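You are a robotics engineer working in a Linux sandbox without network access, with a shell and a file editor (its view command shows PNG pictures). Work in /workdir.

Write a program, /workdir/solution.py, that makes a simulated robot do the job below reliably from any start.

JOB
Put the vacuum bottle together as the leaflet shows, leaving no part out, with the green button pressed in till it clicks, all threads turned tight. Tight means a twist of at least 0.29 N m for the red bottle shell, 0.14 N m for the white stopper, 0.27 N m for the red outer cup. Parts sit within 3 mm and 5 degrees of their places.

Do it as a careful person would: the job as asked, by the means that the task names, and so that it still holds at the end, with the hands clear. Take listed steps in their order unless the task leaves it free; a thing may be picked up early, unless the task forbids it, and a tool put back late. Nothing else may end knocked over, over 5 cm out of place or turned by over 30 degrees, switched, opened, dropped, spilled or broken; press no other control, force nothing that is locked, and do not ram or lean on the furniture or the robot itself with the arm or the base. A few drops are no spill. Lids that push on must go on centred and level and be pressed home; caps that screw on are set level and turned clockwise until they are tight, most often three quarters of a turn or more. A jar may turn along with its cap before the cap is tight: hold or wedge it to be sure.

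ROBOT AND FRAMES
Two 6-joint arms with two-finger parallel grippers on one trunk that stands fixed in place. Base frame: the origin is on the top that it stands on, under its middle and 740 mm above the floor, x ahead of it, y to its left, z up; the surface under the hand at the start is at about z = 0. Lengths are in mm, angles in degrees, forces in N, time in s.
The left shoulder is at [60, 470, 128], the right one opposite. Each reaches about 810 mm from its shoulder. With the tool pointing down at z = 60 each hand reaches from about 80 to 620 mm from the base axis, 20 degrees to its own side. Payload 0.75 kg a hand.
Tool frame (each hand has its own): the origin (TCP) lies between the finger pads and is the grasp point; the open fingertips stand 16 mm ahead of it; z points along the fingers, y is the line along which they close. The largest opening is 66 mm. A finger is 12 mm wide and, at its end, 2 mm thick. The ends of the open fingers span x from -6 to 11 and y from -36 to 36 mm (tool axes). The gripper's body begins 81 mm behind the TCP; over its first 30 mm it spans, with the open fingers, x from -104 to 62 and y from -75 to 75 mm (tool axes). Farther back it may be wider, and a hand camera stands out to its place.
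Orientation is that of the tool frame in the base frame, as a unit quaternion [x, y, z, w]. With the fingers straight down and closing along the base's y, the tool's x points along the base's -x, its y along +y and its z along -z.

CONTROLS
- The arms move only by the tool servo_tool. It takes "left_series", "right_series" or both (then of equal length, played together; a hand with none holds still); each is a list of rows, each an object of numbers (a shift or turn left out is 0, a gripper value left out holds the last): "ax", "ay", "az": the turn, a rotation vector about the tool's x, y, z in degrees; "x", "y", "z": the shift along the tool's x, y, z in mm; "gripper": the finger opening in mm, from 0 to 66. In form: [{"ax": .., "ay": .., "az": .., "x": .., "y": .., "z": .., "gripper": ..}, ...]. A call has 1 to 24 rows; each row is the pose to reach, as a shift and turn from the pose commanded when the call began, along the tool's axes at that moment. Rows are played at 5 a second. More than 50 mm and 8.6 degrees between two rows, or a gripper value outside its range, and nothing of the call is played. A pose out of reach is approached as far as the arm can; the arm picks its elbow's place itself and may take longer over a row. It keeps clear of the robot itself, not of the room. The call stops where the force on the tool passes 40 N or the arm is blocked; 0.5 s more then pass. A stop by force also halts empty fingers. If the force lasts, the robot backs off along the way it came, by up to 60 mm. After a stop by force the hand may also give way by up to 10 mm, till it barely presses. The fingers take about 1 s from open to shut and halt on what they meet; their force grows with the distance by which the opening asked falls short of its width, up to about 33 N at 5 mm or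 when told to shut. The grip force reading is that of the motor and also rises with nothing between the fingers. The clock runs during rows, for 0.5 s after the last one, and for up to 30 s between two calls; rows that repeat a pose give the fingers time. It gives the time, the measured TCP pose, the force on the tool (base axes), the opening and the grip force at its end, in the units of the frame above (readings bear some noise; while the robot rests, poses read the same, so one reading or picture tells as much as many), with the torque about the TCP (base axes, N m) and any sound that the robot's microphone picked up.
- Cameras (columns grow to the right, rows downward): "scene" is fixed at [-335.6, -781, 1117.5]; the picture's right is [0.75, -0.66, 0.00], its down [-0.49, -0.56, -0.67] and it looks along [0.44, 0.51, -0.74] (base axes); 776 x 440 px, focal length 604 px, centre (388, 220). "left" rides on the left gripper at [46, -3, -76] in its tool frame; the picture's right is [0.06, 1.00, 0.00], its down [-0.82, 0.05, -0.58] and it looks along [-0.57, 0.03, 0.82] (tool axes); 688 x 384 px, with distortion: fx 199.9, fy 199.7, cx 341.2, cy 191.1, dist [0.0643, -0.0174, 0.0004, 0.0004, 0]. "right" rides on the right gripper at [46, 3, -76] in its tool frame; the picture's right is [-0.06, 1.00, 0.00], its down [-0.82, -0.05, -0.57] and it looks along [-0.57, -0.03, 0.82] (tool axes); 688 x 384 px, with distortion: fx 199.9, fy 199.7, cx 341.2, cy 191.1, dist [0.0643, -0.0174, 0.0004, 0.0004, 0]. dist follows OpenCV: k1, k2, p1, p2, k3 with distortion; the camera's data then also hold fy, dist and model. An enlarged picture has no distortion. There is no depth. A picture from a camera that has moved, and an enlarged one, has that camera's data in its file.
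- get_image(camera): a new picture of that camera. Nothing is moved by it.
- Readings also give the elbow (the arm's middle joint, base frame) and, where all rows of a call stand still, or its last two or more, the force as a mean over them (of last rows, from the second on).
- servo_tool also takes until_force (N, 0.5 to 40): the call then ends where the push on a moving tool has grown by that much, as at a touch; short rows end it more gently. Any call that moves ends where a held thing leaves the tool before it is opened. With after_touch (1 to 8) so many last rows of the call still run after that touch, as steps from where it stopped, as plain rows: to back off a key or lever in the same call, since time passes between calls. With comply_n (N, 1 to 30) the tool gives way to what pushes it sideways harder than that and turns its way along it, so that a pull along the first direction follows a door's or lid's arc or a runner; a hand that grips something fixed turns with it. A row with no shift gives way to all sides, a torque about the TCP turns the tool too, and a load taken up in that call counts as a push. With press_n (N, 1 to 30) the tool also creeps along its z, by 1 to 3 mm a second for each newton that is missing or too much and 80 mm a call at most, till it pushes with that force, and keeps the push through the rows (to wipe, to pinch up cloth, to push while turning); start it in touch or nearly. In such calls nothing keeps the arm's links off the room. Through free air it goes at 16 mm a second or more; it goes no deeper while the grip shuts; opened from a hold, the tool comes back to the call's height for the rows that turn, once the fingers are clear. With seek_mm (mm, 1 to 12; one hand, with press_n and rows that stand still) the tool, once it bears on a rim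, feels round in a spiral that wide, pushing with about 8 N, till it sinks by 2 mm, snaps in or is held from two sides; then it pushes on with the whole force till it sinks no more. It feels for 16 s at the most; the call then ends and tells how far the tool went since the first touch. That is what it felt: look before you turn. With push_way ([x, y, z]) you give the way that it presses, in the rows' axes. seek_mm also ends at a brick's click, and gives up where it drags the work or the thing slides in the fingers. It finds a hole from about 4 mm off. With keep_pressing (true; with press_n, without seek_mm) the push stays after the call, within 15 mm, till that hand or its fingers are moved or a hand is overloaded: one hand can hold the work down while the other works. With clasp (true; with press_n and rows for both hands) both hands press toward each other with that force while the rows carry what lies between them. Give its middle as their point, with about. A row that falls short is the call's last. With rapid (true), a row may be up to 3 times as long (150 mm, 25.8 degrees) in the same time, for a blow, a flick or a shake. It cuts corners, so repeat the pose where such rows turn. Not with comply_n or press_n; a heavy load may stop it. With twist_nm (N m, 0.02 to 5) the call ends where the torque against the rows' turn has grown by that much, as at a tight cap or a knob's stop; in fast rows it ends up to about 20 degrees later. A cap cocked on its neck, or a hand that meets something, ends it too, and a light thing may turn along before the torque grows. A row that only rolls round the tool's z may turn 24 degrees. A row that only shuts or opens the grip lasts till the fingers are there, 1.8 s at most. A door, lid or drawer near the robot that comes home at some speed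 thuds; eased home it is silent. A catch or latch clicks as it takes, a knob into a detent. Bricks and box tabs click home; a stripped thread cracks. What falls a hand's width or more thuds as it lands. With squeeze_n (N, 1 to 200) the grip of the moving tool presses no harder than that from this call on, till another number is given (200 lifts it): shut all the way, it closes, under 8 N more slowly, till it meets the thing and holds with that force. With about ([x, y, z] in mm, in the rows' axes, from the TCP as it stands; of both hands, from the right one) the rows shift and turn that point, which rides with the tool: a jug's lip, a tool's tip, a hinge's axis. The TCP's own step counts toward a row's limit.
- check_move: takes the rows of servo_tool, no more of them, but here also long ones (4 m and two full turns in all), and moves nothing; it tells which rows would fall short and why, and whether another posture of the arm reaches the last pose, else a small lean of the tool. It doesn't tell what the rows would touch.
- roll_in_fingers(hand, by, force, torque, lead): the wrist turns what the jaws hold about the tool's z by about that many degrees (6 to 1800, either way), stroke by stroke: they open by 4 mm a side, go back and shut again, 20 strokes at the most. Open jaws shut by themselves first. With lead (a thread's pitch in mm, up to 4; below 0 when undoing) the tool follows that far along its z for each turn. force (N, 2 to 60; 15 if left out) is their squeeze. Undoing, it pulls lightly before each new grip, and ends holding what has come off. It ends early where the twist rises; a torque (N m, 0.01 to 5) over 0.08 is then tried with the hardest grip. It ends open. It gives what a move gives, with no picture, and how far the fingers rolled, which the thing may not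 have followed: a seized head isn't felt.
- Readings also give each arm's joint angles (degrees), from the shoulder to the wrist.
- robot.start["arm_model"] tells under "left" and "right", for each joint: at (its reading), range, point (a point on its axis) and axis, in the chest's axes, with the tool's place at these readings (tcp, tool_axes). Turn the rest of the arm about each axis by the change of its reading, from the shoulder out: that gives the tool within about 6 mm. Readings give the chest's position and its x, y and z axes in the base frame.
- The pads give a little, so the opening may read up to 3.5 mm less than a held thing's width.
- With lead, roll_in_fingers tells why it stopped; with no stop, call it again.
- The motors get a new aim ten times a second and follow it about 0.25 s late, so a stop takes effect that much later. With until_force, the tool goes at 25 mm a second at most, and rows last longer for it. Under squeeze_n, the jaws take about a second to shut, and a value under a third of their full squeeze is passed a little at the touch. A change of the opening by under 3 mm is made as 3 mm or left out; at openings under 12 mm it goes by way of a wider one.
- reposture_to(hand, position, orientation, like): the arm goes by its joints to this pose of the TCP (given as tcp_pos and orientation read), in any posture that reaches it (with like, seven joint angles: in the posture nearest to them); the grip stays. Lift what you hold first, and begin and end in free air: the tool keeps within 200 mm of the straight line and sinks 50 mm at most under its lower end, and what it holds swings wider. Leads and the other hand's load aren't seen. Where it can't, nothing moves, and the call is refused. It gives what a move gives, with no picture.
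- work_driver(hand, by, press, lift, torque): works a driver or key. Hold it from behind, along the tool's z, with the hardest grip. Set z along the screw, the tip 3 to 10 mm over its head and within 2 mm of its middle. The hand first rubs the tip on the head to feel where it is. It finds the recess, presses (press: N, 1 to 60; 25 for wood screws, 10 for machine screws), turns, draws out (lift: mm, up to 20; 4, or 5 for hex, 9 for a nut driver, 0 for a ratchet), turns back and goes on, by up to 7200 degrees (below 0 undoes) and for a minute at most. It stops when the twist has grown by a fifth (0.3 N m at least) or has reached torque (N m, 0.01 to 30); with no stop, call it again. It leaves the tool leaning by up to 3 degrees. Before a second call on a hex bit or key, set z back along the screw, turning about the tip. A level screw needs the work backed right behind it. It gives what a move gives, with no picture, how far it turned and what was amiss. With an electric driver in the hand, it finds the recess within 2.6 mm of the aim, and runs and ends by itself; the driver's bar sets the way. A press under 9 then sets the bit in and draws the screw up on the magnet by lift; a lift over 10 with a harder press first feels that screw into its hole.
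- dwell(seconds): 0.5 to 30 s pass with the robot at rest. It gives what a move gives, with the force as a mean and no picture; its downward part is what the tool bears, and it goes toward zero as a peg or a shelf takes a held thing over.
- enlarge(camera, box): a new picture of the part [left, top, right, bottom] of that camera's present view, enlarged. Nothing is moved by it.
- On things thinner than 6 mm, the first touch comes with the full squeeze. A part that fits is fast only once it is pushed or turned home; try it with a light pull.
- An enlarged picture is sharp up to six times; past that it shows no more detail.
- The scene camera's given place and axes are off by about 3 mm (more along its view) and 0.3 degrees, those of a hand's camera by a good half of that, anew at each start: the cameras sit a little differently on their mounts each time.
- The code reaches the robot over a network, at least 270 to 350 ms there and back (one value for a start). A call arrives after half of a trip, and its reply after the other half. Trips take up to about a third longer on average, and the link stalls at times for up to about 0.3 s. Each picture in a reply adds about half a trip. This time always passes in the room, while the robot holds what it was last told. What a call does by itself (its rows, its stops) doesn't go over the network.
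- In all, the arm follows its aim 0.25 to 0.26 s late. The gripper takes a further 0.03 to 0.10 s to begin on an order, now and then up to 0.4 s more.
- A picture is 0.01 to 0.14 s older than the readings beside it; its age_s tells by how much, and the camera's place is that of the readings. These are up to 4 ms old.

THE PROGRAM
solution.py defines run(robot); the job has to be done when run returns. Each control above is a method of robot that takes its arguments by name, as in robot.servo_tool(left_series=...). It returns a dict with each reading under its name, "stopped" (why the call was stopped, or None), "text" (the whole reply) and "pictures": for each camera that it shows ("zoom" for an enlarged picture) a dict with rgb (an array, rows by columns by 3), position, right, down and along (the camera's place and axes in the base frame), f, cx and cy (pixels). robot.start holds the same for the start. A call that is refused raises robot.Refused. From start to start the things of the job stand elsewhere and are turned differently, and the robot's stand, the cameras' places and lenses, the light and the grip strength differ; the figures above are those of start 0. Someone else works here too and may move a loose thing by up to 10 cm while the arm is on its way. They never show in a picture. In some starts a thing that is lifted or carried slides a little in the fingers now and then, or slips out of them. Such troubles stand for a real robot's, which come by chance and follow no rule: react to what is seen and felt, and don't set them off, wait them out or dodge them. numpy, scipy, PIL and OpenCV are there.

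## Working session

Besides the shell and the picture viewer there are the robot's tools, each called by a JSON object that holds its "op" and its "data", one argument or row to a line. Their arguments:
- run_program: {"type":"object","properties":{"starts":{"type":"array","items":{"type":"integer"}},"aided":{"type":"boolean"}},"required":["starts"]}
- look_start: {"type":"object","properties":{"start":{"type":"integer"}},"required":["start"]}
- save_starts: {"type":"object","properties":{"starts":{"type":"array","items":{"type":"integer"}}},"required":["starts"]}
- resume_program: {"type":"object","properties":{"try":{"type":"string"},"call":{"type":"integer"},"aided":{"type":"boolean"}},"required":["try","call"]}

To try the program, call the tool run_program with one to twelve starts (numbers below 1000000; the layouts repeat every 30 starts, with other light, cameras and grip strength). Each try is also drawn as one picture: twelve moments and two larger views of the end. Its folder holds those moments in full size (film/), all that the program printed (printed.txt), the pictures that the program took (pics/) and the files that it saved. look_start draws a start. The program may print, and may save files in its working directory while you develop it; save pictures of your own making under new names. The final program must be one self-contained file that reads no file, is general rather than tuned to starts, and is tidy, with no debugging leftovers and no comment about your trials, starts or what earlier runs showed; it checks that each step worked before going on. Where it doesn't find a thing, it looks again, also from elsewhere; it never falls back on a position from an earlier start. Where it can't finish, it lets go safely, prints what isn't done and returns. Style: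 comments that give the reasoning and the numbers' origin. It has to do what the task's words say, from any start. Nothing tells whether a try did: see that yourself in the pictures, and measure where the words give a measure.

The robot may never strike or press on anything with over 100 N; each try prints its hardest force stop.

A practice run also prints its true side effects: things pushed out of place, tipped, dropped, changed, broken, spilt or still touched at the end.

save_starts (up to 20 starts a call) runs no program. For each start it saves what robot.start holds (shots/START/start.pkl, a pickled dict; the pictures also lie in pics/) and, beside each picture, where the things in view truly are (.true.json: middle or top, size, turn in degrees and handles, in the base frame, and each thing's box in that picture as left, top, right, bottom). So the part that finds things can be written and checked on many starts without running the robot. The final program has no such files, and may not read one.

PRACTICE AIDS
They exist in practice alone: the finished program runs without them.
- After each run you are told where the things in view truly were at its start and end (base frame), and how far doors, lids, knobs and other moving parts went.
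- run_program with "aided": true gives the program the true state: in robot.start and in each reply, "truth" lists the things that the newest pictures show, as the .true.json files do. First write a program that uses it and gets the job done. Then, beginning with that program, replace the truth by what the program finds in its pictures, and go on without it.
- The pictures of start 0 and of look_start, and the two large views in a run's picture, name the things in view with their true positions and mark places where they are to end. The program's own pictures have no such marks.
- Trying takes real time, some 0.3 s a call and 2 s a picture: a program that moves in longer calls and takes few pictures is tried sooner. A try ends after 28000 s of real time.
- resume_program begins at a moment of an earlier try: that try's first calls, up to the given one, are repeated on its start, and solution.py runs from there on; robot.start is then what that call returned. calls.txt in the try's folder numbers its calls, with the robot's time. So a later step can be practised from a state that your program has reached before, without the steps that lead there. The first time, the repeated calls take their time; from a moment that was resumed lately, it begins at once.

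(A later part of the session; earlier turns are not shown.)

```bash
cd /workdir && wc -l src/* && cat src/80_job.py
```

```text
   101 src/10_frames.py
   213 src/20_shapes.py
   114 src/30_arm.py
   217 src/40_view.py
   246 src/50_belief.py
   170 src/60_motion.py
   274 src/65_plan.py
   174 src/68_search.py
   247 src/70_eyes.py
   740 src/80_job.py
  2496 total
# ---------------------------------------------------------------------------------------------
# Handling single parts.

class Hands:
    # Postures from which a hand's camera overlooks the table: (side, yaw, shoulder, elbow, pitch).
    LOOKOUTS = [('right', 30, -20, 90, 95), ('right', 0, -10, 80, 105), ('right', 60, -10, 80, 100),
                ('right', 25, -45, 115, 110), ('right', 75, -45, 115, 110), ('right', -15, -45, 115, 110),
                ('left', -40, -20, 90, 95), ('left', -10, -10, 80, 105), ('left', -65, -10, 80, 100),
                ('left', -35, -45, 115, 110), ('left', -80, -45, 115, 110)]

    def __init__(self, robot):
        self.belief = Belief(robot.start)
        self.arms = Arms(robot, self.belief)
        self.eyes = Eyes(self.arms, self.belief)
        self.planner = Planner(self.belief)
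        self.parking = {}
        self.grips = dict(GRIPS)  # the grip in use for each part
        self.gripped = {}  # what each hand has closed on

    def go(self, side, joints, opening=None):
        held = self.belief.held(side)
        opening = None if held else opening
        route = Route(self.planner, side, joints, opening or self.belief.opening[side])
        stations = route.find(25) or route.find(12)
        if not stations:
            raise Setback('there is no free way')
        self.arms.travel(side, stations, 0.8 if held else 1, opening=opening)

    def park(self, *sides):
        for side in sides:
            if abs(self.belief.true_joints(side) - self.parking[side]).max() > 8 * DEG:
                self.go(side, self.parking[side], FULL_OPENING)

    def withdraw(self, side):
        """Draws open fingers away from what lies between them: backward, or sideways at the arm's full stretch."""
        hand, pieces = self.belief.locate(side), self.planner.obstacles(side) + self.planner.floor()
        options = []
        for way in ((0, 0, -BACK_OFF), (0, 0, -BACK_OFF / 2), (55, 0, -15), (-55, 0, -15), (55, 0, 0), (-55, 0, 0)):
            joints = joints_for(side, hand @ shift(way))
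            if leeway(joints) > -2 * DEG:
                options.append((self.planner.gap(side, joints, self.belief.opening[side], pieces), way))
        for gap, way in options:
            if gap > min(8, max(options)[0] - 1):
                return self.arms.line(side, hand @ shift(way))

    def go_and_see(self, spot, good_leans, fair_leans):
        """Has a hand point at a spot from 120 mm and look. Returns its side, if either can."""
        options = []
        for side, lean in itertools.product(SIDES, good_leans + fair_leans):
            base = turn(EY * (180 + lean) * DEG) @ shift(-120 * EZ)
            cost, hand = self.planner.best_station(side, 'foot', base, FULL_OPENING, shift(spot), 0)
            options.append((cost + 2 * (lean in fair_leans), side, hand))
        cost, side, hand = min(options, key=lambda option: option[0])
        log('GO AND SEE', cost, side)
        if hand is None:
            return None
        self.park(other(side))
        self.go(side, joints_for(side, shift(spot) @ hand), FULL_OPENING)
        self.eyes.look(side)
        return side

    def reach(self, name, side, grasp):
        """Brings the open fingers round a part, with a look from afar and two from close by."""
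        belief, arms, eyes = self.belief, self.arms, self.eyes
        planned = belief.locate(name)

        def goal(back):
            if not belief.knows(name):
                raise Setback('it is no longer where it was')
            pose = belief.locate(name)
            if (length(twist_between(planned, pose, PARTS[name].centre)[:3]) > 15
                    or angle_between(planned[:3, 2], pose[:3, 2]) > 15 * DEG):
                raise Setback('it lies otherwise than was thought')
            if name != 'ring':  # a round part's turn about its own axis means nothing
                pose = shift(pose[:3, 3] - planned[:3, 3]) @ swing(planned[:3, 2], pose[:3, 2], planned[:3, 3]) @ planned
            return pose @ grasp @ shift(-EZ * back)

        def confirm():
            if name not in eyes.look(side, np.r_[eyes.skin(name), carry(belief.locate(side), FINGERTIP[None])], 2):
                if not belief.knows(name) or belief.tint(eyes.view, name)[1] < 0.2:
                    belief.forget(name)

        self.park(other(side))
        self.go(side, joints_for(side, goal(BACK_OFF)), self.grips[name].opening)
        eyes.look(side)
        if eyes.missing():
            eyes.scan(side)
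        goal(0)
        eyes.examine(side, name)
        near = min(BACK_OFF, max(0, 16 - carry(inverse(grasp), PARTS[name].skin)[:, 2].min()) + 6)
        arms.line(side, goal(near))
        confirm()
        arms.settle(side, goal(near), tolerance=1, slack=3)
        arms.line(side, goal(0), 8)
        confirm()
        arms.settle(side, goal(0), tolerance=1, slack=1.2)
        if length(twist_between(belief.locate(side), goal(0), FINGERTIP)[:3]) > 4:
            belief.forget(name)
            raise Setback('the fingers did not get round it')

    def seize(self, name, side):
        grip = self.grips[name]
        width = self.arms.grip(side, grip.shut)
        self.gripped[side] = name
        force = self.arms.reply[side + '_finger_force']
        if grip.dent and not 2 < force < 15:  # the gripper may end a step off, which a soft part shows
            width = self.arms.grip(side, width + 3.3 * np.sign(force - 8))
        log('GRIP', name, width, self.arms.reply[side + '_finger_force'])
        if not grip.least < width < grip.width + 3:
            self.belief.forget(name)
            raise Setback('the fingers did not close on it')

    def loosen_grip(self, side):
        self.arms.follow(side, [self.belief.true_joints(side)], learn=False)  # takes the strain off the arm
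        self.arms.grip(side, self.grips[self.gripped.pop(side)].width + 10)

    def check_hold(self, name, side, points=None, magnify=2):
        """Looks how a part sits in the fingers, as it may have slid or slipped out. Returns whether that is clear."""
        belief, grip = self.belief, self.grips[name]
        belief.loosen(name, spread(0.7, 1))
        seen = name in self.eyes.look(side, points, magnify)
        opening, tint = belief.opening[side], belief.tint(self.eyes.view, name)[1]
        log('HOLD', name, seen, opening, belief.tint(self.eyes.view, name))
        # Only a soft part lets the fingers close as far as they were told.
        if opening < max(grip.shut, 0) + 1.5 and not (grip.dent and (seen or tint > 0.3)):
            belief.forget(name)
            raise Setback('it slipped out of the fingers')
        return seen or name not in TALL and tint > 0.4

    def pick(self, name, side, grasp, rise):
        belief = self.belief
        self.reach(name, side, grasp)
        self.seize(name, side)
        belief.attach(name, side)
        belief.loosen(name, spread(1.5, 2))
        for lift in (rise, 40, 40, 40):  # a long part may swing in the fingers and leave its far end on the board
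            self.arms.line(side, shift(EZ * lift) @ belief.locate(side), 8)
            self.check_hold(name, side, self.eyes.skin(name))
            if self.eyes.skin(name)[:, 2].min() > BOARD_TOP + 15:
                break

    def aligned(self, name, side, target):
        """The hand's pose, near its present one, that puts the held part on the target's axis."""
        hand, part = self.belief.locate(side), self.belief.locate(name)
        if name == 'ring':
            return target @ inverse(part) @ hand
        return shift(target[:3, 3] - part[:3, 3]) @ swing(part[:3, 2], target[:3, 2], part[:3, 3]) @ hand

    def hover(self, name, side, target):
        """Lines the held part up with a target, which is a function because each look may correct it."""
        belief = self.belief
        for round_number in range(4):
            goal, point = self.aligned(name, side, target()), belief.relative(name, side)[:3, 3]
            miss = twist_between(belief.locate(side), goal, point)
            log('MISS', miss[:3], miss[3:] / DEG, 'sd', np.sqrt(np.diag(belief.doubt(name, 'foot')))[:3])
            self.arms.settle(side, goal, point, slack=2.5)
            if round_number and length(miss[:2]) < 1:
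                break
            self.check_hold(name, side, self.eyes.skin(name, *belief.stack()[-2:]), 3)

    def sink(self, name, side, target, height, force=0, stride=8):
        """Lowers the held part along the vertical of a target, in strides so that no great force
        builds up, until it is at a height over it or bears on something. Returns its height."""
        def level():
            return self.belief.locate(name)[2, 3] - target[2, 3]

        push = 0
        while True:
            before = level()
            goal = max(height, before - stride)
            path = self.arms.straight(side, self.aligned(name, side, shift(EZ * goal) @ target), 4)
            if self.arms.follow(side, path + path[-1:] * 2, np.r_[np.zeros(len(path)), push / 2, push], learn=False):
                raise Setback('the hand was stopped')
            log('SINK', name, 'to', float(goal), 'F', push, 'got', self.belief.locate(name)[:3, 3] - target[:3, 3])
            if level() < height + 1.2:
                return level()
            if before - level() < max(0.4 * (before - goal), 0.7):
                if push >= force:
                    return level()
                push = min(force, push + 4)

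    def let_go(self, name, side, parent):
        belief = self.belief
        self.loosen_grip(side)
        belief.attach(name, parent)
        belief.loosen(name, spread(1.5, 2))
        if parent:
            belief.loosen(parent, spread((2, 2, 0), 0))
        self.withdraw(side)

    def set_down(self, name, side, place, grasp):
        self.park(other(side))
        self.go(side, joints_for(side, shift(EZ * 40) @ place @ grasp))
        self.check_hold(name, side)
        self.arms.line(side, self.aligned(name, side, shift(EZ * 12) @ place), 8)
        self.check_hold(name, side)
        self.arms.settle(side, self.aligned(name, side, shift(EZ * 8) @ place), slack=2.5)
        self.sink(name, side, place, -3, 2, 5)
        self.let_go(name, side, None)
        self.eyes.look(side)

    def bear_down(self, side, pose, most, home):
        """Pushes the hand straight down from a pose, harder whenever it sticks, until it bears with the most
        force or something clicks. Returns how far it sank; home is how far it is meant to."""
        arms, force, sunk = self.arms, 4, pose[2, 3] - self.belief.locate(side)[2, 3]
        while True:
            goal = shift(-EZ * (sunk + np.clip(home - sunk, 0, 3))) @ pose
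            stopped = arms.follow(side, [joints_for(side, goal)] * 2, force, learn=False)
            before, sunk = sunk, pose[2, 3] - self.belief.locate(side)[2, 3]
            log('PUSH', force, 'sunk', sunk, 'off', (self.belief.locate(side) - pose)[:2, 3], 'F', arms.reply[side + '_force'], arms.sounds[-1])
            if stopped or 'snap' in arms.sounds[-1] or sunk > home + 6 or force >= most and sunk - before < 0.7:
                return sunk
            if sunk - before < 1.5:
                force = min(most, force + 5)


# ---------------------------------------------------------------------------------------------
# The job.

class Fit:
    """How a part goes on, in heights over its seat: where it has to thread into a narrow place, where the
    fingers let go of it, and whether it then bears on the stack or is still free."""

    def __init__(self, gates, release=0, bears=True):
        self.gates, self.release, self.bears = gates, release, bears


# The threads are 6 mm long. The gasket sticks on the neck's tip. The bumper has to be let go where the
# finger inside it comes near the shell's shoulder, and slides on from there.
FITS = {
    'cushion': Fit([12]), 'liner': Fit([14]), 'gasket': Fit([21.6], 17.6), 'shell': Fit([155, 12], 6),
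    'bumper': Fit([172], 110, False), 'ring': Fit([37, 25], 2, False), 'strainer': Fit([34]), 'stopper': Fit([18], 6),
    'button': Fit([5], 2, False), 'inner cup': Fit([39, 30]), 'outer cup': Fit([61, 17], 6),
}
# The twist that the job asks for in N m, and the push in N that keeps the foot from turning along.
THREADS = {'shell': (0.29, 10), 'stopper': (0.14, 6), 'outer cup': (0.27, 6)}
# How the other parts are pressed: the opening, the offset from the axis and the most force in N. Gasket and button
# are push fits; the fingers slide down on either side of the liner's neck. The rest is only pressed if it sticks.
PRESSES = {'cushion': (50, 0, 12), 'liner': (27, 0, 8), 'gasket': (35.5, 0, 24), 'bumper': (0, 46.5, 20),
           'ring': (54, 0, 10), 'strainer': (22, 0, 10), 'button': (6, 0, 26), 'inner cup': (24, 0, 10)}


class Job(Hands):
    TRIES = 10  # for each part

    def __init__(self, robot):
        super().__init__(robot)
        self.done = ['foot']
        self.handled = {}  # what has been in the fingers, and so may have landed on the stack: since which call
        self.efforts = dict.fromkeys(PARTS, 0)  # how often each part was made fast

    def due(self):
        return next((name for name in PARTS if name not in self.done), None)

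    def seat(self, name):
        """Where a part belongs; the ring's eye points to the right, as in the leaflet's top view."""
        base = {'liner': 'cushion', 'gasket': 'liner'}.get(name, 'foot')
        if not self.belief.knows(base):
            raise Setback('the bottle is no longer where it was')
        return shift(carry(self.belief.locate(base), EZ * (PARTS[name].seat - PARTS[base].seat))) @ turn(-EZ * 92 * DEG)

    def misfit(self, name):
        """How far a part is off its seat: sideways, upward and by tilt."""
        pose, seat = self.belief.locate(name), self.seat(name)
        offset = carry(pose, PARTS[name].centre) - carry(seat, PARTS[name].centre)
        return length(offset[:2]), offset[2], angle_between(pose[:3, 2], EZ)

    def entry(self, name):
        """How far above its seat a part is well clear of the stack."""
        return max(PARTS[n].seat + PARTS[n].height for n in self.done) - PARTS[name].seat + 20

    def on_seat(self, name):
        """Whether a part lies where the fingers are meant to leave it, or lower."""
        if self.belief.bodies[name].parent != 'foot':
            return False
        sideways, height, tilt = self.misfit(name)
        log('ON SEAT?', name, sideways, height, tilt / DEG)
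        return sideways < 5 and height < FITS[name].release + 4.5 and tilt < (15 if name == 'gasket' else 7) * DEG

    # ----- finding

    def begin(self):
        if not self.eyes.find_board():
            for side in SIDES:
                self.arms.travel(side, [np.r_[0, FOLDED[0][:2], 0, FOLDED[0][2], 0] * DEG])
< truncated lines 297-453 >
...          return self.stop_over(name)  # brought down blindly, it might knock the liner over
        for gate in fit.gates:
            self.thread_in(name, side, gate, max(gate - 8, release))
        self.sink(name, side, self.seat(name), release - 3 * fit.bears, 8 * fit.bears)
        belief.loosen('foot', spread((1, 1, 0), 0))
        self.check_hold(name, side, self.eyes.skin(name), 3)
        log('DOWN?', name, np.array(self.misfit(name)) / [1, 1, DEG])
        if (np.array(self.misfit(name)) > (4, release + 4.5, 10 * DEG)).any():
            raise Setback('it does not go down to its seat')
        self.let_go(name, side, 'foot')
        if name == 'bumper':  # it slides on out of this hand's sight
            belief.forget(name)
        self.inspect(name, side, fit.release)

    def thread_in(self, name, side, gate, below):
        """Lowers the held part past a narrow place; where it catches, it is lifted and tried again a little aside.
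        The tightest places leave 1 mm of play, so two rings of six tries cover an error of 4 mm."""
        if self.misfit(name)[1] > gate + 50:
            self.sink(name, side, self.seat(name), gate + 15, stride=20)
        for offset in np.r_[np.zeros((2, 3)), 1.7 * round_about(6), 3 * round_about(6, 30 * DEG)]:
            def target(height=gate + 5):
                return shift(offset + EZ * height) @ self.seat(name)

            log('PECK', name, gate, offset)
            self.eyes.look('scene', self.eyes.skin(name, *self.done))
            self.hover(name, side, target)
            if self.sink(name, side, target(0), below, 4) < below + 3.5:
                return
            self.arms.line(side, shift(EZ * 8) @ self.belief.locate(side), 4)
            self.belief.loosen(name, spread(1.5, 2))
            self.belief.loosen('foot', spread((1.5, 1.5, 0), 0))
        raise Setback('it catches on the rim')

    def inspect(self, name, side, height=0):
        """Looks whether a part is on the stack at some height over its seat, first with the hand that left it."""
        belief, seen = self.belief, []
        for camera in (side, 'scene'):
            if belief.knows(name):
                seen += self.eyes.look(camera, self.eyes.skin(name, *self.done), 6 if camera == 'scene' else 2)
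            self.park(side)
        if name not in seen:
            belief.forget(name)
        if not belief.knows(name) or (np.array(self.misfit(name)) > (2.5, height + 2.5, 4 * DEG)).any():
            self.view_from_aside(name)
        if not belief.knows(name):
            raise Setback('it is not seen on the bottle')

    def view_from_aside(self, name):
        """Heights show badly from above, so in doubt a hand looks at the stack from 200 mm, some 30 degrees up."""
        belief = self.belief
        side = self.go_and_see(carry(self.seat(name), EZ * (PARTS[name].height + 20)), (-45, 75), (-30, 60))
        if side and belief.knows(name):
            belief.loosen(name, spread(1.5, 2))
            if name not in self.eyes.look(side, self.eyes.skin(name, *self.done), 3):
                belief.forget(name)
        if side and not belief.knows(name) and belief.knows('foot'):
            self.eyes.seek_on_stack(side, name, self.entry(name) - 20)

    # ----- making it fast

    def press(self, name):
        """Pushes a part down with the fingertips."""
        belief, arms, height = self.belief, self.arms, self.misfit(name)[1]
        (opening, offset, most), part = PRESSES[name], PARTS[name]

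        def base(lean):
            return pressing_pose((offset * np.sign(lean), 0, part.height), lean * DEG)

        best = (np.inf,)
        for lean, side in itertools.product(leans(range(0, 76, 15)), SIDES):
            cost = (lean / 20) ** 2
            if cost < best[0]:
                more, grasp = self.planner.best_station(side, name, base(lean), opening, self.seat(name), height + 30)
                if cost + more < best[0]:
                    best = (cost + more, side, grasp, lean)
        log('PRESS', name, best[0], best[1:2], best[3:])
        if len(best) == 1:
            raise Setback('no hand can press it')
        side, grasp, lean = best[1:]

        def above(gap):  # its highest spot
            if not belief.knows(name):
                raise Setback('it is no longer where it was')
            gap += part.radius * np.sin(self.misfit(name)[2])
            return shift(belief.centre(name) - carry(self.seat(name), part.centre) + EZ * gap) @ self.seat(name) @ grasp

        self.park(other(side))
        self.go(side, joints_for(side, above(30)), opening)
        self.eyes.look(side)
        arms.line(side, above(6), 6)
        if name == 'gasket':  # it tips under leaning fingertips, and is best levelled by a finger on its high side
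            grasp = grasp @ inverse(base(lean)) @ base(0)
            arms.line(side, above(6), 6)
            self.eyes.look(side, self.eyes.skin(name), 3)
            closing, slope = above(6)[:2, 1], belief.locate(name)[:2, 2]
            if length(slope) > 4 * DEG:
                turns = np.arctan2(*slope[::-1]) - np.arctan2(*closing[::-1]) + np.pi * np.arange(-2, 3)
                grasp = turn(EZ * min(turns, key=lambda angle: abs(belief.true_joints(side)[5] - angle))) @ grasp
                arms.line(side, above(6), 6)
        self.eyes.look(side, self.eyes.skin(name), 3)
        arms.settle(side, above(4), slack=2.5)
        start = above(0)
        height = (start - self.seat(name) @ grasp)[2, 3]
        arms.line(side, start, 3, learn=False)
        sunk = self.bear_down(side, start, most, height)
        arms.follow(side, [belief.true_joints(side)], learn=False)
        arms.grip(side, opening + 12)  # fingers that slid off a ring would lift it, and all that it sticks to
        arms.line(side, shift(EZ * 15) @ start, 6)
        belief.put(name, shift(EZ * (part.seat + max(0, height - sunk))), spread((1, 1, 3), 3), 'foot')
        self.withdraw(side)
        self.inspect(name, side)

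    def screw(self, name):
        """Turns a part that sits on its thread clockwise, stroke by stroke, until it is tight."""
        belief, arms, grip = self.belief, self.arms, GRIPS[name]
        side = min(SIDES, key=lambda side: length(belief.centre('foot') - SHOULDER[side]))
        belief.assume(name, 'foot', self.upright(name, self.misfit(name)[1]), spread((0.7, 0.7, 50), (0.7, 0.7, 50)))
        # Near its full stretch the arm can stand over the bottle, but has to come in leaning.
        stations = self.planner.stations(name, grip, belief.locate(name), 0)
        lean = min(leans((0, 15, 30)), key=lambda lean: stations(side, lean, False)[0] + (lean / 20) ** 2)
        cost, grasp = stations(side, lean, False)
        log('SCREW', name, side, lean, cost)
        if grasp is None:
            raise Setback('no hand can get at it')
        self.reach(name, side, grasp)
        grasp = grasp @ inverse(grip.pose(lean * DEG)) @ grip.pose(0)
        arms.line(side, belief.locate(name) @ grasp, 5)
        twists = [0]
        for _ in range(5):  # the threads take two turns, which is a little over two strokes
            self.wind_back(name, side)
            self.seize(name, side)
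            tight = self.stroke(name, side, twists)
            self.loosen_grip(side)
            if tight:
                break
        self.withdraw(side)
        self.inspect(name, side)
        if not tight:
            raise Setback('it did not get tight')

    def upright(self, name, height):
        """A part's pose on the foot's axis at a height over its seat, turned about that axis as it is."""
        pose = self.belief.relative(name, 'foot')
        return shift(EZ * (PARTS[name].seat + height)) @ swing(pose[:3, 2], EZ) @ shift(-pose[:3, 3]) @ pose

    def wind_back(self, name, side):
        """Turns the open fingers round a part to the start of the wrist's range, and centres them by a look."""
        belief, base = self.belief, GRIPS[name].pose(0)

        def hand(spin):
            pose = shift(belief.locate(name)[:3, 3]) @ base
            return turn(EZ * (joints_for(side, pose)[5] - spin), belief.locate(name)[:3, 3]) @ pose

        spins = np.linspace(belief.true_joints(side)[5], -160 * DEG, 41)[1:]
        if self.arms.follow(side, [joints_for(side, hand(spin)) for spin in spins]):
            raise Setback('the hand was stopped')
        belief.loosen('foot', spread((1.5, 1.5, 0), 0))
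        self.eyes.look(side, self.eyes.skin(name), 2)
        if not belief.knows(name):
            raise Setback('it is no longer where it was')
        self.arms.settle(side, hand(spins[-1]), PAD, slack=1.5)

    def stroke(self, name, side, twists):
        """One clockwise stroke, with the twists read on the way added to a list. Returns whether it got tight.

        The wrist's own friction adds up to 0.05 N m to the reading and a free thread reads up to 0.10.
        Half as much again as is asked will do; so will a few steps safely over it, where the grip slips first.
        """
        belief, (asked, push) = self.belief, THREADS[name]
        start, axis, turned = belief.locate(side), belief.locate(name)[:3, 3], 0
        tight = False
        while turned < 320 and not tight:
            step = min(6 if twists[-1] > 0.15 else 20, 320 - turned)
            lowered = shift(EZ * (belief.locate(side)[2, 3] - start[2, 3] - 0.2))
            path = [joints_for(side, lowered @ turn(-EZ * (turned + step * share) * DEG, axis) @ start)
                    for share in (0.25, 0.5, 0.75, 1)]
            if self.arms.follow(side, path, push, learn=False):
                raise Setback('the hand was stopped')
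            turned += step
            twists.append(self.arms.twist(side))
            log('TURN', turned, 'M', twists[-1], 'dz', belief.locate(side)[2, 3] - start[2, 3], 'w', belief.opening[side], self.arms.sounds[-1].replace('None', ''))
            tight = twists[-1] > 1.5 * asked + 0.05 or sum(twist > asked + 0.08 for twist in twists) > 5
        height = 0 if tight else max(0, self.misfit(name)[1] - 3 * turned / 360)
        belief.put(name, self.upright(name, height), spread((0.4, 0.4, 2.5), 0.4), 'foot')
        return tight

    def clicked(self):
        return any('snap' in sound for sound in self.arms.sounds[self.handled['button']:])

    def make_fast(self, name):
        """Screws or presses a part home, and checks by eye that it is."""
        def home(limit):  # once it is down and level, the stack leaves it no room sideways
            _, height, tilt = self.misfit(name)
            return height < limit and tilt < 5 * DEG

        self.efforts[name] += 1
        if name in THREADS:
            self.screw(name)
        elif not home(2.5) or name == 'button' and not self.clicked():
            self.press(name)
        if name == 'button' and not self.clicked():
            raise Setback('it did not click')
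        log('SEATED?', name, np.array(self.misfit(name)) / [1, 1, DEG])
        # Heights are seen to within 2 mm only, which is allowed for once a part has twice refused to go lower.
        if not home(3 if self.efforts[name] < 3 else 5) or self.misfit(name)[1] < -6:
            self.belief.forget(name)
            raise Setback('it is not home')
        play = {'cushion': 0.6, 'liner': 0.8, 'gasket': 1, 'bumper': 0.8, 'ring': 1.2, 'strainer': 1, 'inner cup': 1.2}
        self.belief.assume(name, 'foot', self.upright(name, 0),
                           spread((play.get(name, 0.3),) * 2 + (0.5,), (0.5, 0.5, 50)))

    # ----- the whole

    def advance(self, name):
        """Takes a part from wherever it is to its place."""
        belief = self.belief
        if not belief.knows('foot'):
            self.find_all(name)
        for held in filter(belief.holder, PARTS):
            if held != name:
                self.stop_over(held)
        if not belief.holder(name) and not self.on_seat(name):
            self.find_all(name)
            if not self.on_seat(name):
                self.fetch(name)
        if belief.holder(name):
            self.put_on(name)
        if self.on_seat(name):
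            self.make_fast(name)
            self.done.append(name)

    def recover(self):
        """Gets the hands out of whatever went wrong; a part that is still held is lifted clear of the stack."""
        belief, arms = self.belief, self.arms
        for side in SIDES:
            name = belief.held(side)
            try:
                if side in arms.adrift:
                    arms.anchor(side)
                if name:
                    self.check_hold(name, side)
                    sideways, height, _ = self.misfit(name)
                    if sideways < 20 and height < self.entry(name):
                        arms.line(side, shift(EZ * (self.entry(name) - height)) @ belief.locate(side), 8)
                    continue
            except Setback:
                if belief.held(side):
                    continue
            try:
                if side in self.gripped:
                    self.loosen_grip(side)
                if abs(belief.true_joints(side) - self.parking[side]).max() > 8 * DEG:
                    self.withdraw(side)
                    self.park(side)
            except Setback:
                pass  # the next try plans a new way from here

    def assemble(self):
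        tries = dict.fromkeys(PARTS, 0)
        while name := self.due():
            tries[name] += 1
            if tries[name] > self.TRIES:
                break
            log('STEP', name, tries[name], checkpoint(self, name.split()[0] + str(tries[name])))
            try:
                self.advance(name)
            except Setback as setback:
                log('SETBACK', name, setback)
                print(f'{name}: {setback}')
                self.recover()
            if 'gasket' in self.done and not self.belief.bodies['gasket'].known:  # it only leaves with the liner
                self.belief.forget('liner')
            # A part that was knocked off again has to be put back, and so has all that came after it.
            self.done = list(itertools.takewhile(self.belief.stack().__contains__, self.done))

    def leave(self):
        """Sets down what may still be held, if need be right under the hand, and takes the hands away."""
        belief = self.belief
        for name in filter(belief.holder, PARTS):
            try:
                self.stop_over(name)
            except Setback:
                side = belief.holder(name)
                if side:
                    self.sink(name, side, belief.locate(name), -400, 3)
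                    self.let_go(name, side, None)
        self.park(*SIDES)


def run(robot):
    job = Job(robot)
    try:
        job.begin()
        job.assemble()
        job.leave()
    except Setback as setback:
        print(setback)
    left = list(PARTS)[len(job.done):]
    print('Not done: ' + ', '.join(left) if left else 'The bottle is put together.')
```

```bash
cd /workdir && sed -n 295,460p src/80_job.py
```

```text
        def scan_stack(camera):
            if belief.knows('foot') and name in self.handled and name in eyes.lost_over_stack():
                eyes.seek_on_stack(camera, name, self.entry(name) - 20)
                if belief.knows(name):
                    self.view_from_aside(name)

        if belief.holder(name):  # the bottle was moved, and mostly it still shows from where the hand is
            eyes.scan(belief.holder(name))
            eyes.survey()
            if not eyes.missing():
                return
        self.park(*SIDES)
        eyes.survey()
        scan_stack('scene')
        for side, yaw, shoulder, elbow, pitch in self.LOOKOUTS:
            if not eyes.missing():
                break
            log('LOOKOUT', side, yaw, eyes.missing())
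            with contextlib.suppress(Setback):  # another lookout may do
                self.park(other(side))
                self.go(side, np.array([yaw, shoulder, elbow, 0, pitch, 0]) * DEG, FULL_OPENING)
                eyes.scan(side)
                scan_stack(side)
        if name in eyes.missing() and name in self.handled and belief.knows('foot'):
            self.view_from_aside(name)
        if not (belief.knows(name) and belief.knows('foot')):
            raise Setback('it was not found')

    def look_closely(self, name):
        """Has a hand look down on a part, from where its ends are best told apart."""
        belief, eyes = self.belief, self.eyes
        side = self.go_and_see(belief.centre(name) + 20 * EZ, (-15, 0), (-30, 15, 30))
        if side and belief.knows(name):
            eyes.leads[name] = 0
            eyes.examine(side, name)
        if side and eyes.missing():
            eyes.scan(side)
        if not (belief.knows(name) and belief.knows('foot')):
            raise Setback('it is no longer where it was')

    # ----- bringing a part to its seat

    def seat_stations(self, name):
        release = FITS[name].release
        return self.planner.stations(name, GRIPS[name], shift(EZ * release) @ self.seat(name),
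                                     self.entry(name) - release, letting_go=True)

    def best_stopover(self, name, arrival):
        """The place on the board from which a part is best taken on; arrival(place) is (cost, ...) of getting there."""
        planner, seat, best = self.planner, self.seat_stations(name), (np.inf, None, None)
        for rank, places in enumerate(planner.resting_places(name)):
            for place in places:
                way = arrival(place)
                if way[0] < best[0]:
                    take = planner.stations(name, GRIPS[name], place, 40)
                    onward = planner.cheapest(GRIPS[name], take, seat, angle_between(place[:3, 2], EZ))[0]
                    cost = way[0] + min(onward, 25 + 10 * rank)  # a further stopover may still help
                    if cost < best[0]:
                        best = (cost, place, way)
            if best[0] < 20:
                break
        return best

    def plan(self, name):
        """How to pick a part up, if a hand can: (side, grasp, rise, whether that grasp will do at its seat)."""
        belief, planner = self.belief, self.planner
        belief.keep_above_floor(name)
        if name in REVERSIBLE and belief.locate(name)[2, 2] < 0:
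            belief.bodies[name].pose = belief.bodies[name].pose @ turn(EX * np.pi, PARTS[name].centre)
        sideways, height, tilt = self.misfit(name)
        grip = self.grips[name] = ACROSS_GASKET if name == 'gasket' and tilt > 18 * DEG else GRIPS[name]
        rise = max(40, self.entry(name) - height) if sideways < 20 else 40
        take = planner.stations(name, grip, belief.locate(name), rise)
        cost, side, grasp = np.inf, None, None
        if grip is GRIPS[name] and name == self.due():
            cost, side, grasp = planner.cheapest(grip, take, self.seat_stations(name), tilt)
        log('PLAN', name, cost, side)
        if cost > 16:
            total, _, way = self.best_stopover(name, lambda place: planner.cheapest(
                grip, take, planner.stations(name, grip, place, 40, letting_go=True), tilt))
            log('STOPOVER', total, way and way[:2])
            if cost >= total + 4:
                return way and (*way[1:], rise, False)
        return side, grasp, rise, True

    def in_the_way(self, name):
        """The loose part nearby, if any, that keeps the hands from a part."""
        belief = self.belief
        gaps = {n: clearance(self.eyes.skin(name), [(PARTS[n], belief.locate(n))])
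                for n in PARTS if belief.knows(n) and n not in (name, *belief.stack())}
        neighbours = sorted((n for n in gaps if gaps[n] < Turned.MARGIN), key=gaps.get)
        try:
            for neighbour in neighbours:
                belief.bodies[neighbour].known = False
                if self.plan(name):
                    return neighbour
        finally:
            for neighbour in neighbours:
                belief.bodies[neighbour].known = True
        return None

    def fetch(self, name):
        """Picks a part up for its seat; where no grasp will do, it or what is in the way is set down elsewhere."""
        plan = self.belief.locate(name)[2, 2] > 0.85 and self.plan(name)
        if not plan:  # an odd pose may be an error of a look from afar
            self.look_closely(name)
            plan = self.plan(name)
        if not plan:
            name = self.in_the_way(name)
            log('IN THE WAY', name)
            plan = name and self.plan(name)
        if not plan:
            raise Setback('no hand can get at it')
        side, grasp, rise, direct = plan
        self.handled[name] = len(self.arms.sounds)
        self.pick(name, side, grasp, rise)
        if not direct:
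            self.stop_over(name)

    def stop_over(self, name):
        """Sets the held part down where another grasp, or the other hand, can take it."""
        side = self.belief.holder(name)
        base = inverse(self.belief.relative(name, side))
        cost, place, way = self.best_stopover(
            name, lambda place: self.planner.best_station(side, name, base, self.grips[name].width + 6, place, 40))
        log('SET DOWN', cost, place is not None and place[:3, 2:].T)
        if way is None:
            raise Setback('there is no place to set it down')
        self.set_down(name, side, place, way[1])

    def put_on(self, name):
        """Takes the held part to its seat and lets it go there."""
        belief, fit, side = self.belief, FITS[name], self.belief.holder(name)
        base = inverse(belief.relative(name, side))
        for release in fit.release + np.array([0, 1.5, 3]):  # a deep grip has to let go a little earlier
            cost, grasp = self.planner.best_station(side, name, base, GRIPS[name].width + 6,
                                                    shift(EZ * release) @ self.seat(name), self.entry(name) - release)
            if grasp is not None and self.grips[name] is GRIPS[name]:
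                break
        else:
            return self.stop_over(name)
        log('HOVER', name, cost, release)
        self.park(other(side))
        self.go(side, joints_for(side, shift(EZ * self.entry(name)) @ self.seat(name) @ grasp))
        belief.loosen(name, spread(1, 1.5))
        belief.loosen('foot', spread((2, 2, 0), 0))
        if not (self.check_hold(name, side) or name in self.eyes.look('scene', self.eyes.skin(name, *self.done))):
            return self.stop_over(name)  # brought down blindly, it might knock the liner over
        for gate in fit.gates:
            self.thread_in(name, side, gate, max(gate - 8, release))
        self.sink(name, side, self.seat(name), release - 3 * fit.bears, 8 * fit.bears)
        belief.loosen('foot', spread((1, 1, 0), 0))
        self.check_hold(name, side, self.eyes.skin(name), 3)
        log('DOWN?', name, np.array(self.misfit(name)) / [1, 1, DEG])
        if (np.array(self.misfit(name)) > (4, release + 4.5, 10 * DEG)).any():
            raise Setback('it does not go down to its seat')
        self.let_go(name, side, 'foot')
        if name == 'bumper':  # it slides on out of this hand's sight
            belief.forget(name)
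        self.inspect(name, side, fit.release)

    def thread_in(self, name, side, gate, below):
        """Lowers the held part past a narrow place; where it catches, it is lifted and tried again a little aside.
        The tightest places leave 1 mm of play, so two rings of six tries cover an error of 4 mm."""
        if self.misfit(name)[1] > gate + 50:
            self.sink(name, side, self.seat(name), gate + 15, stride=20)
```

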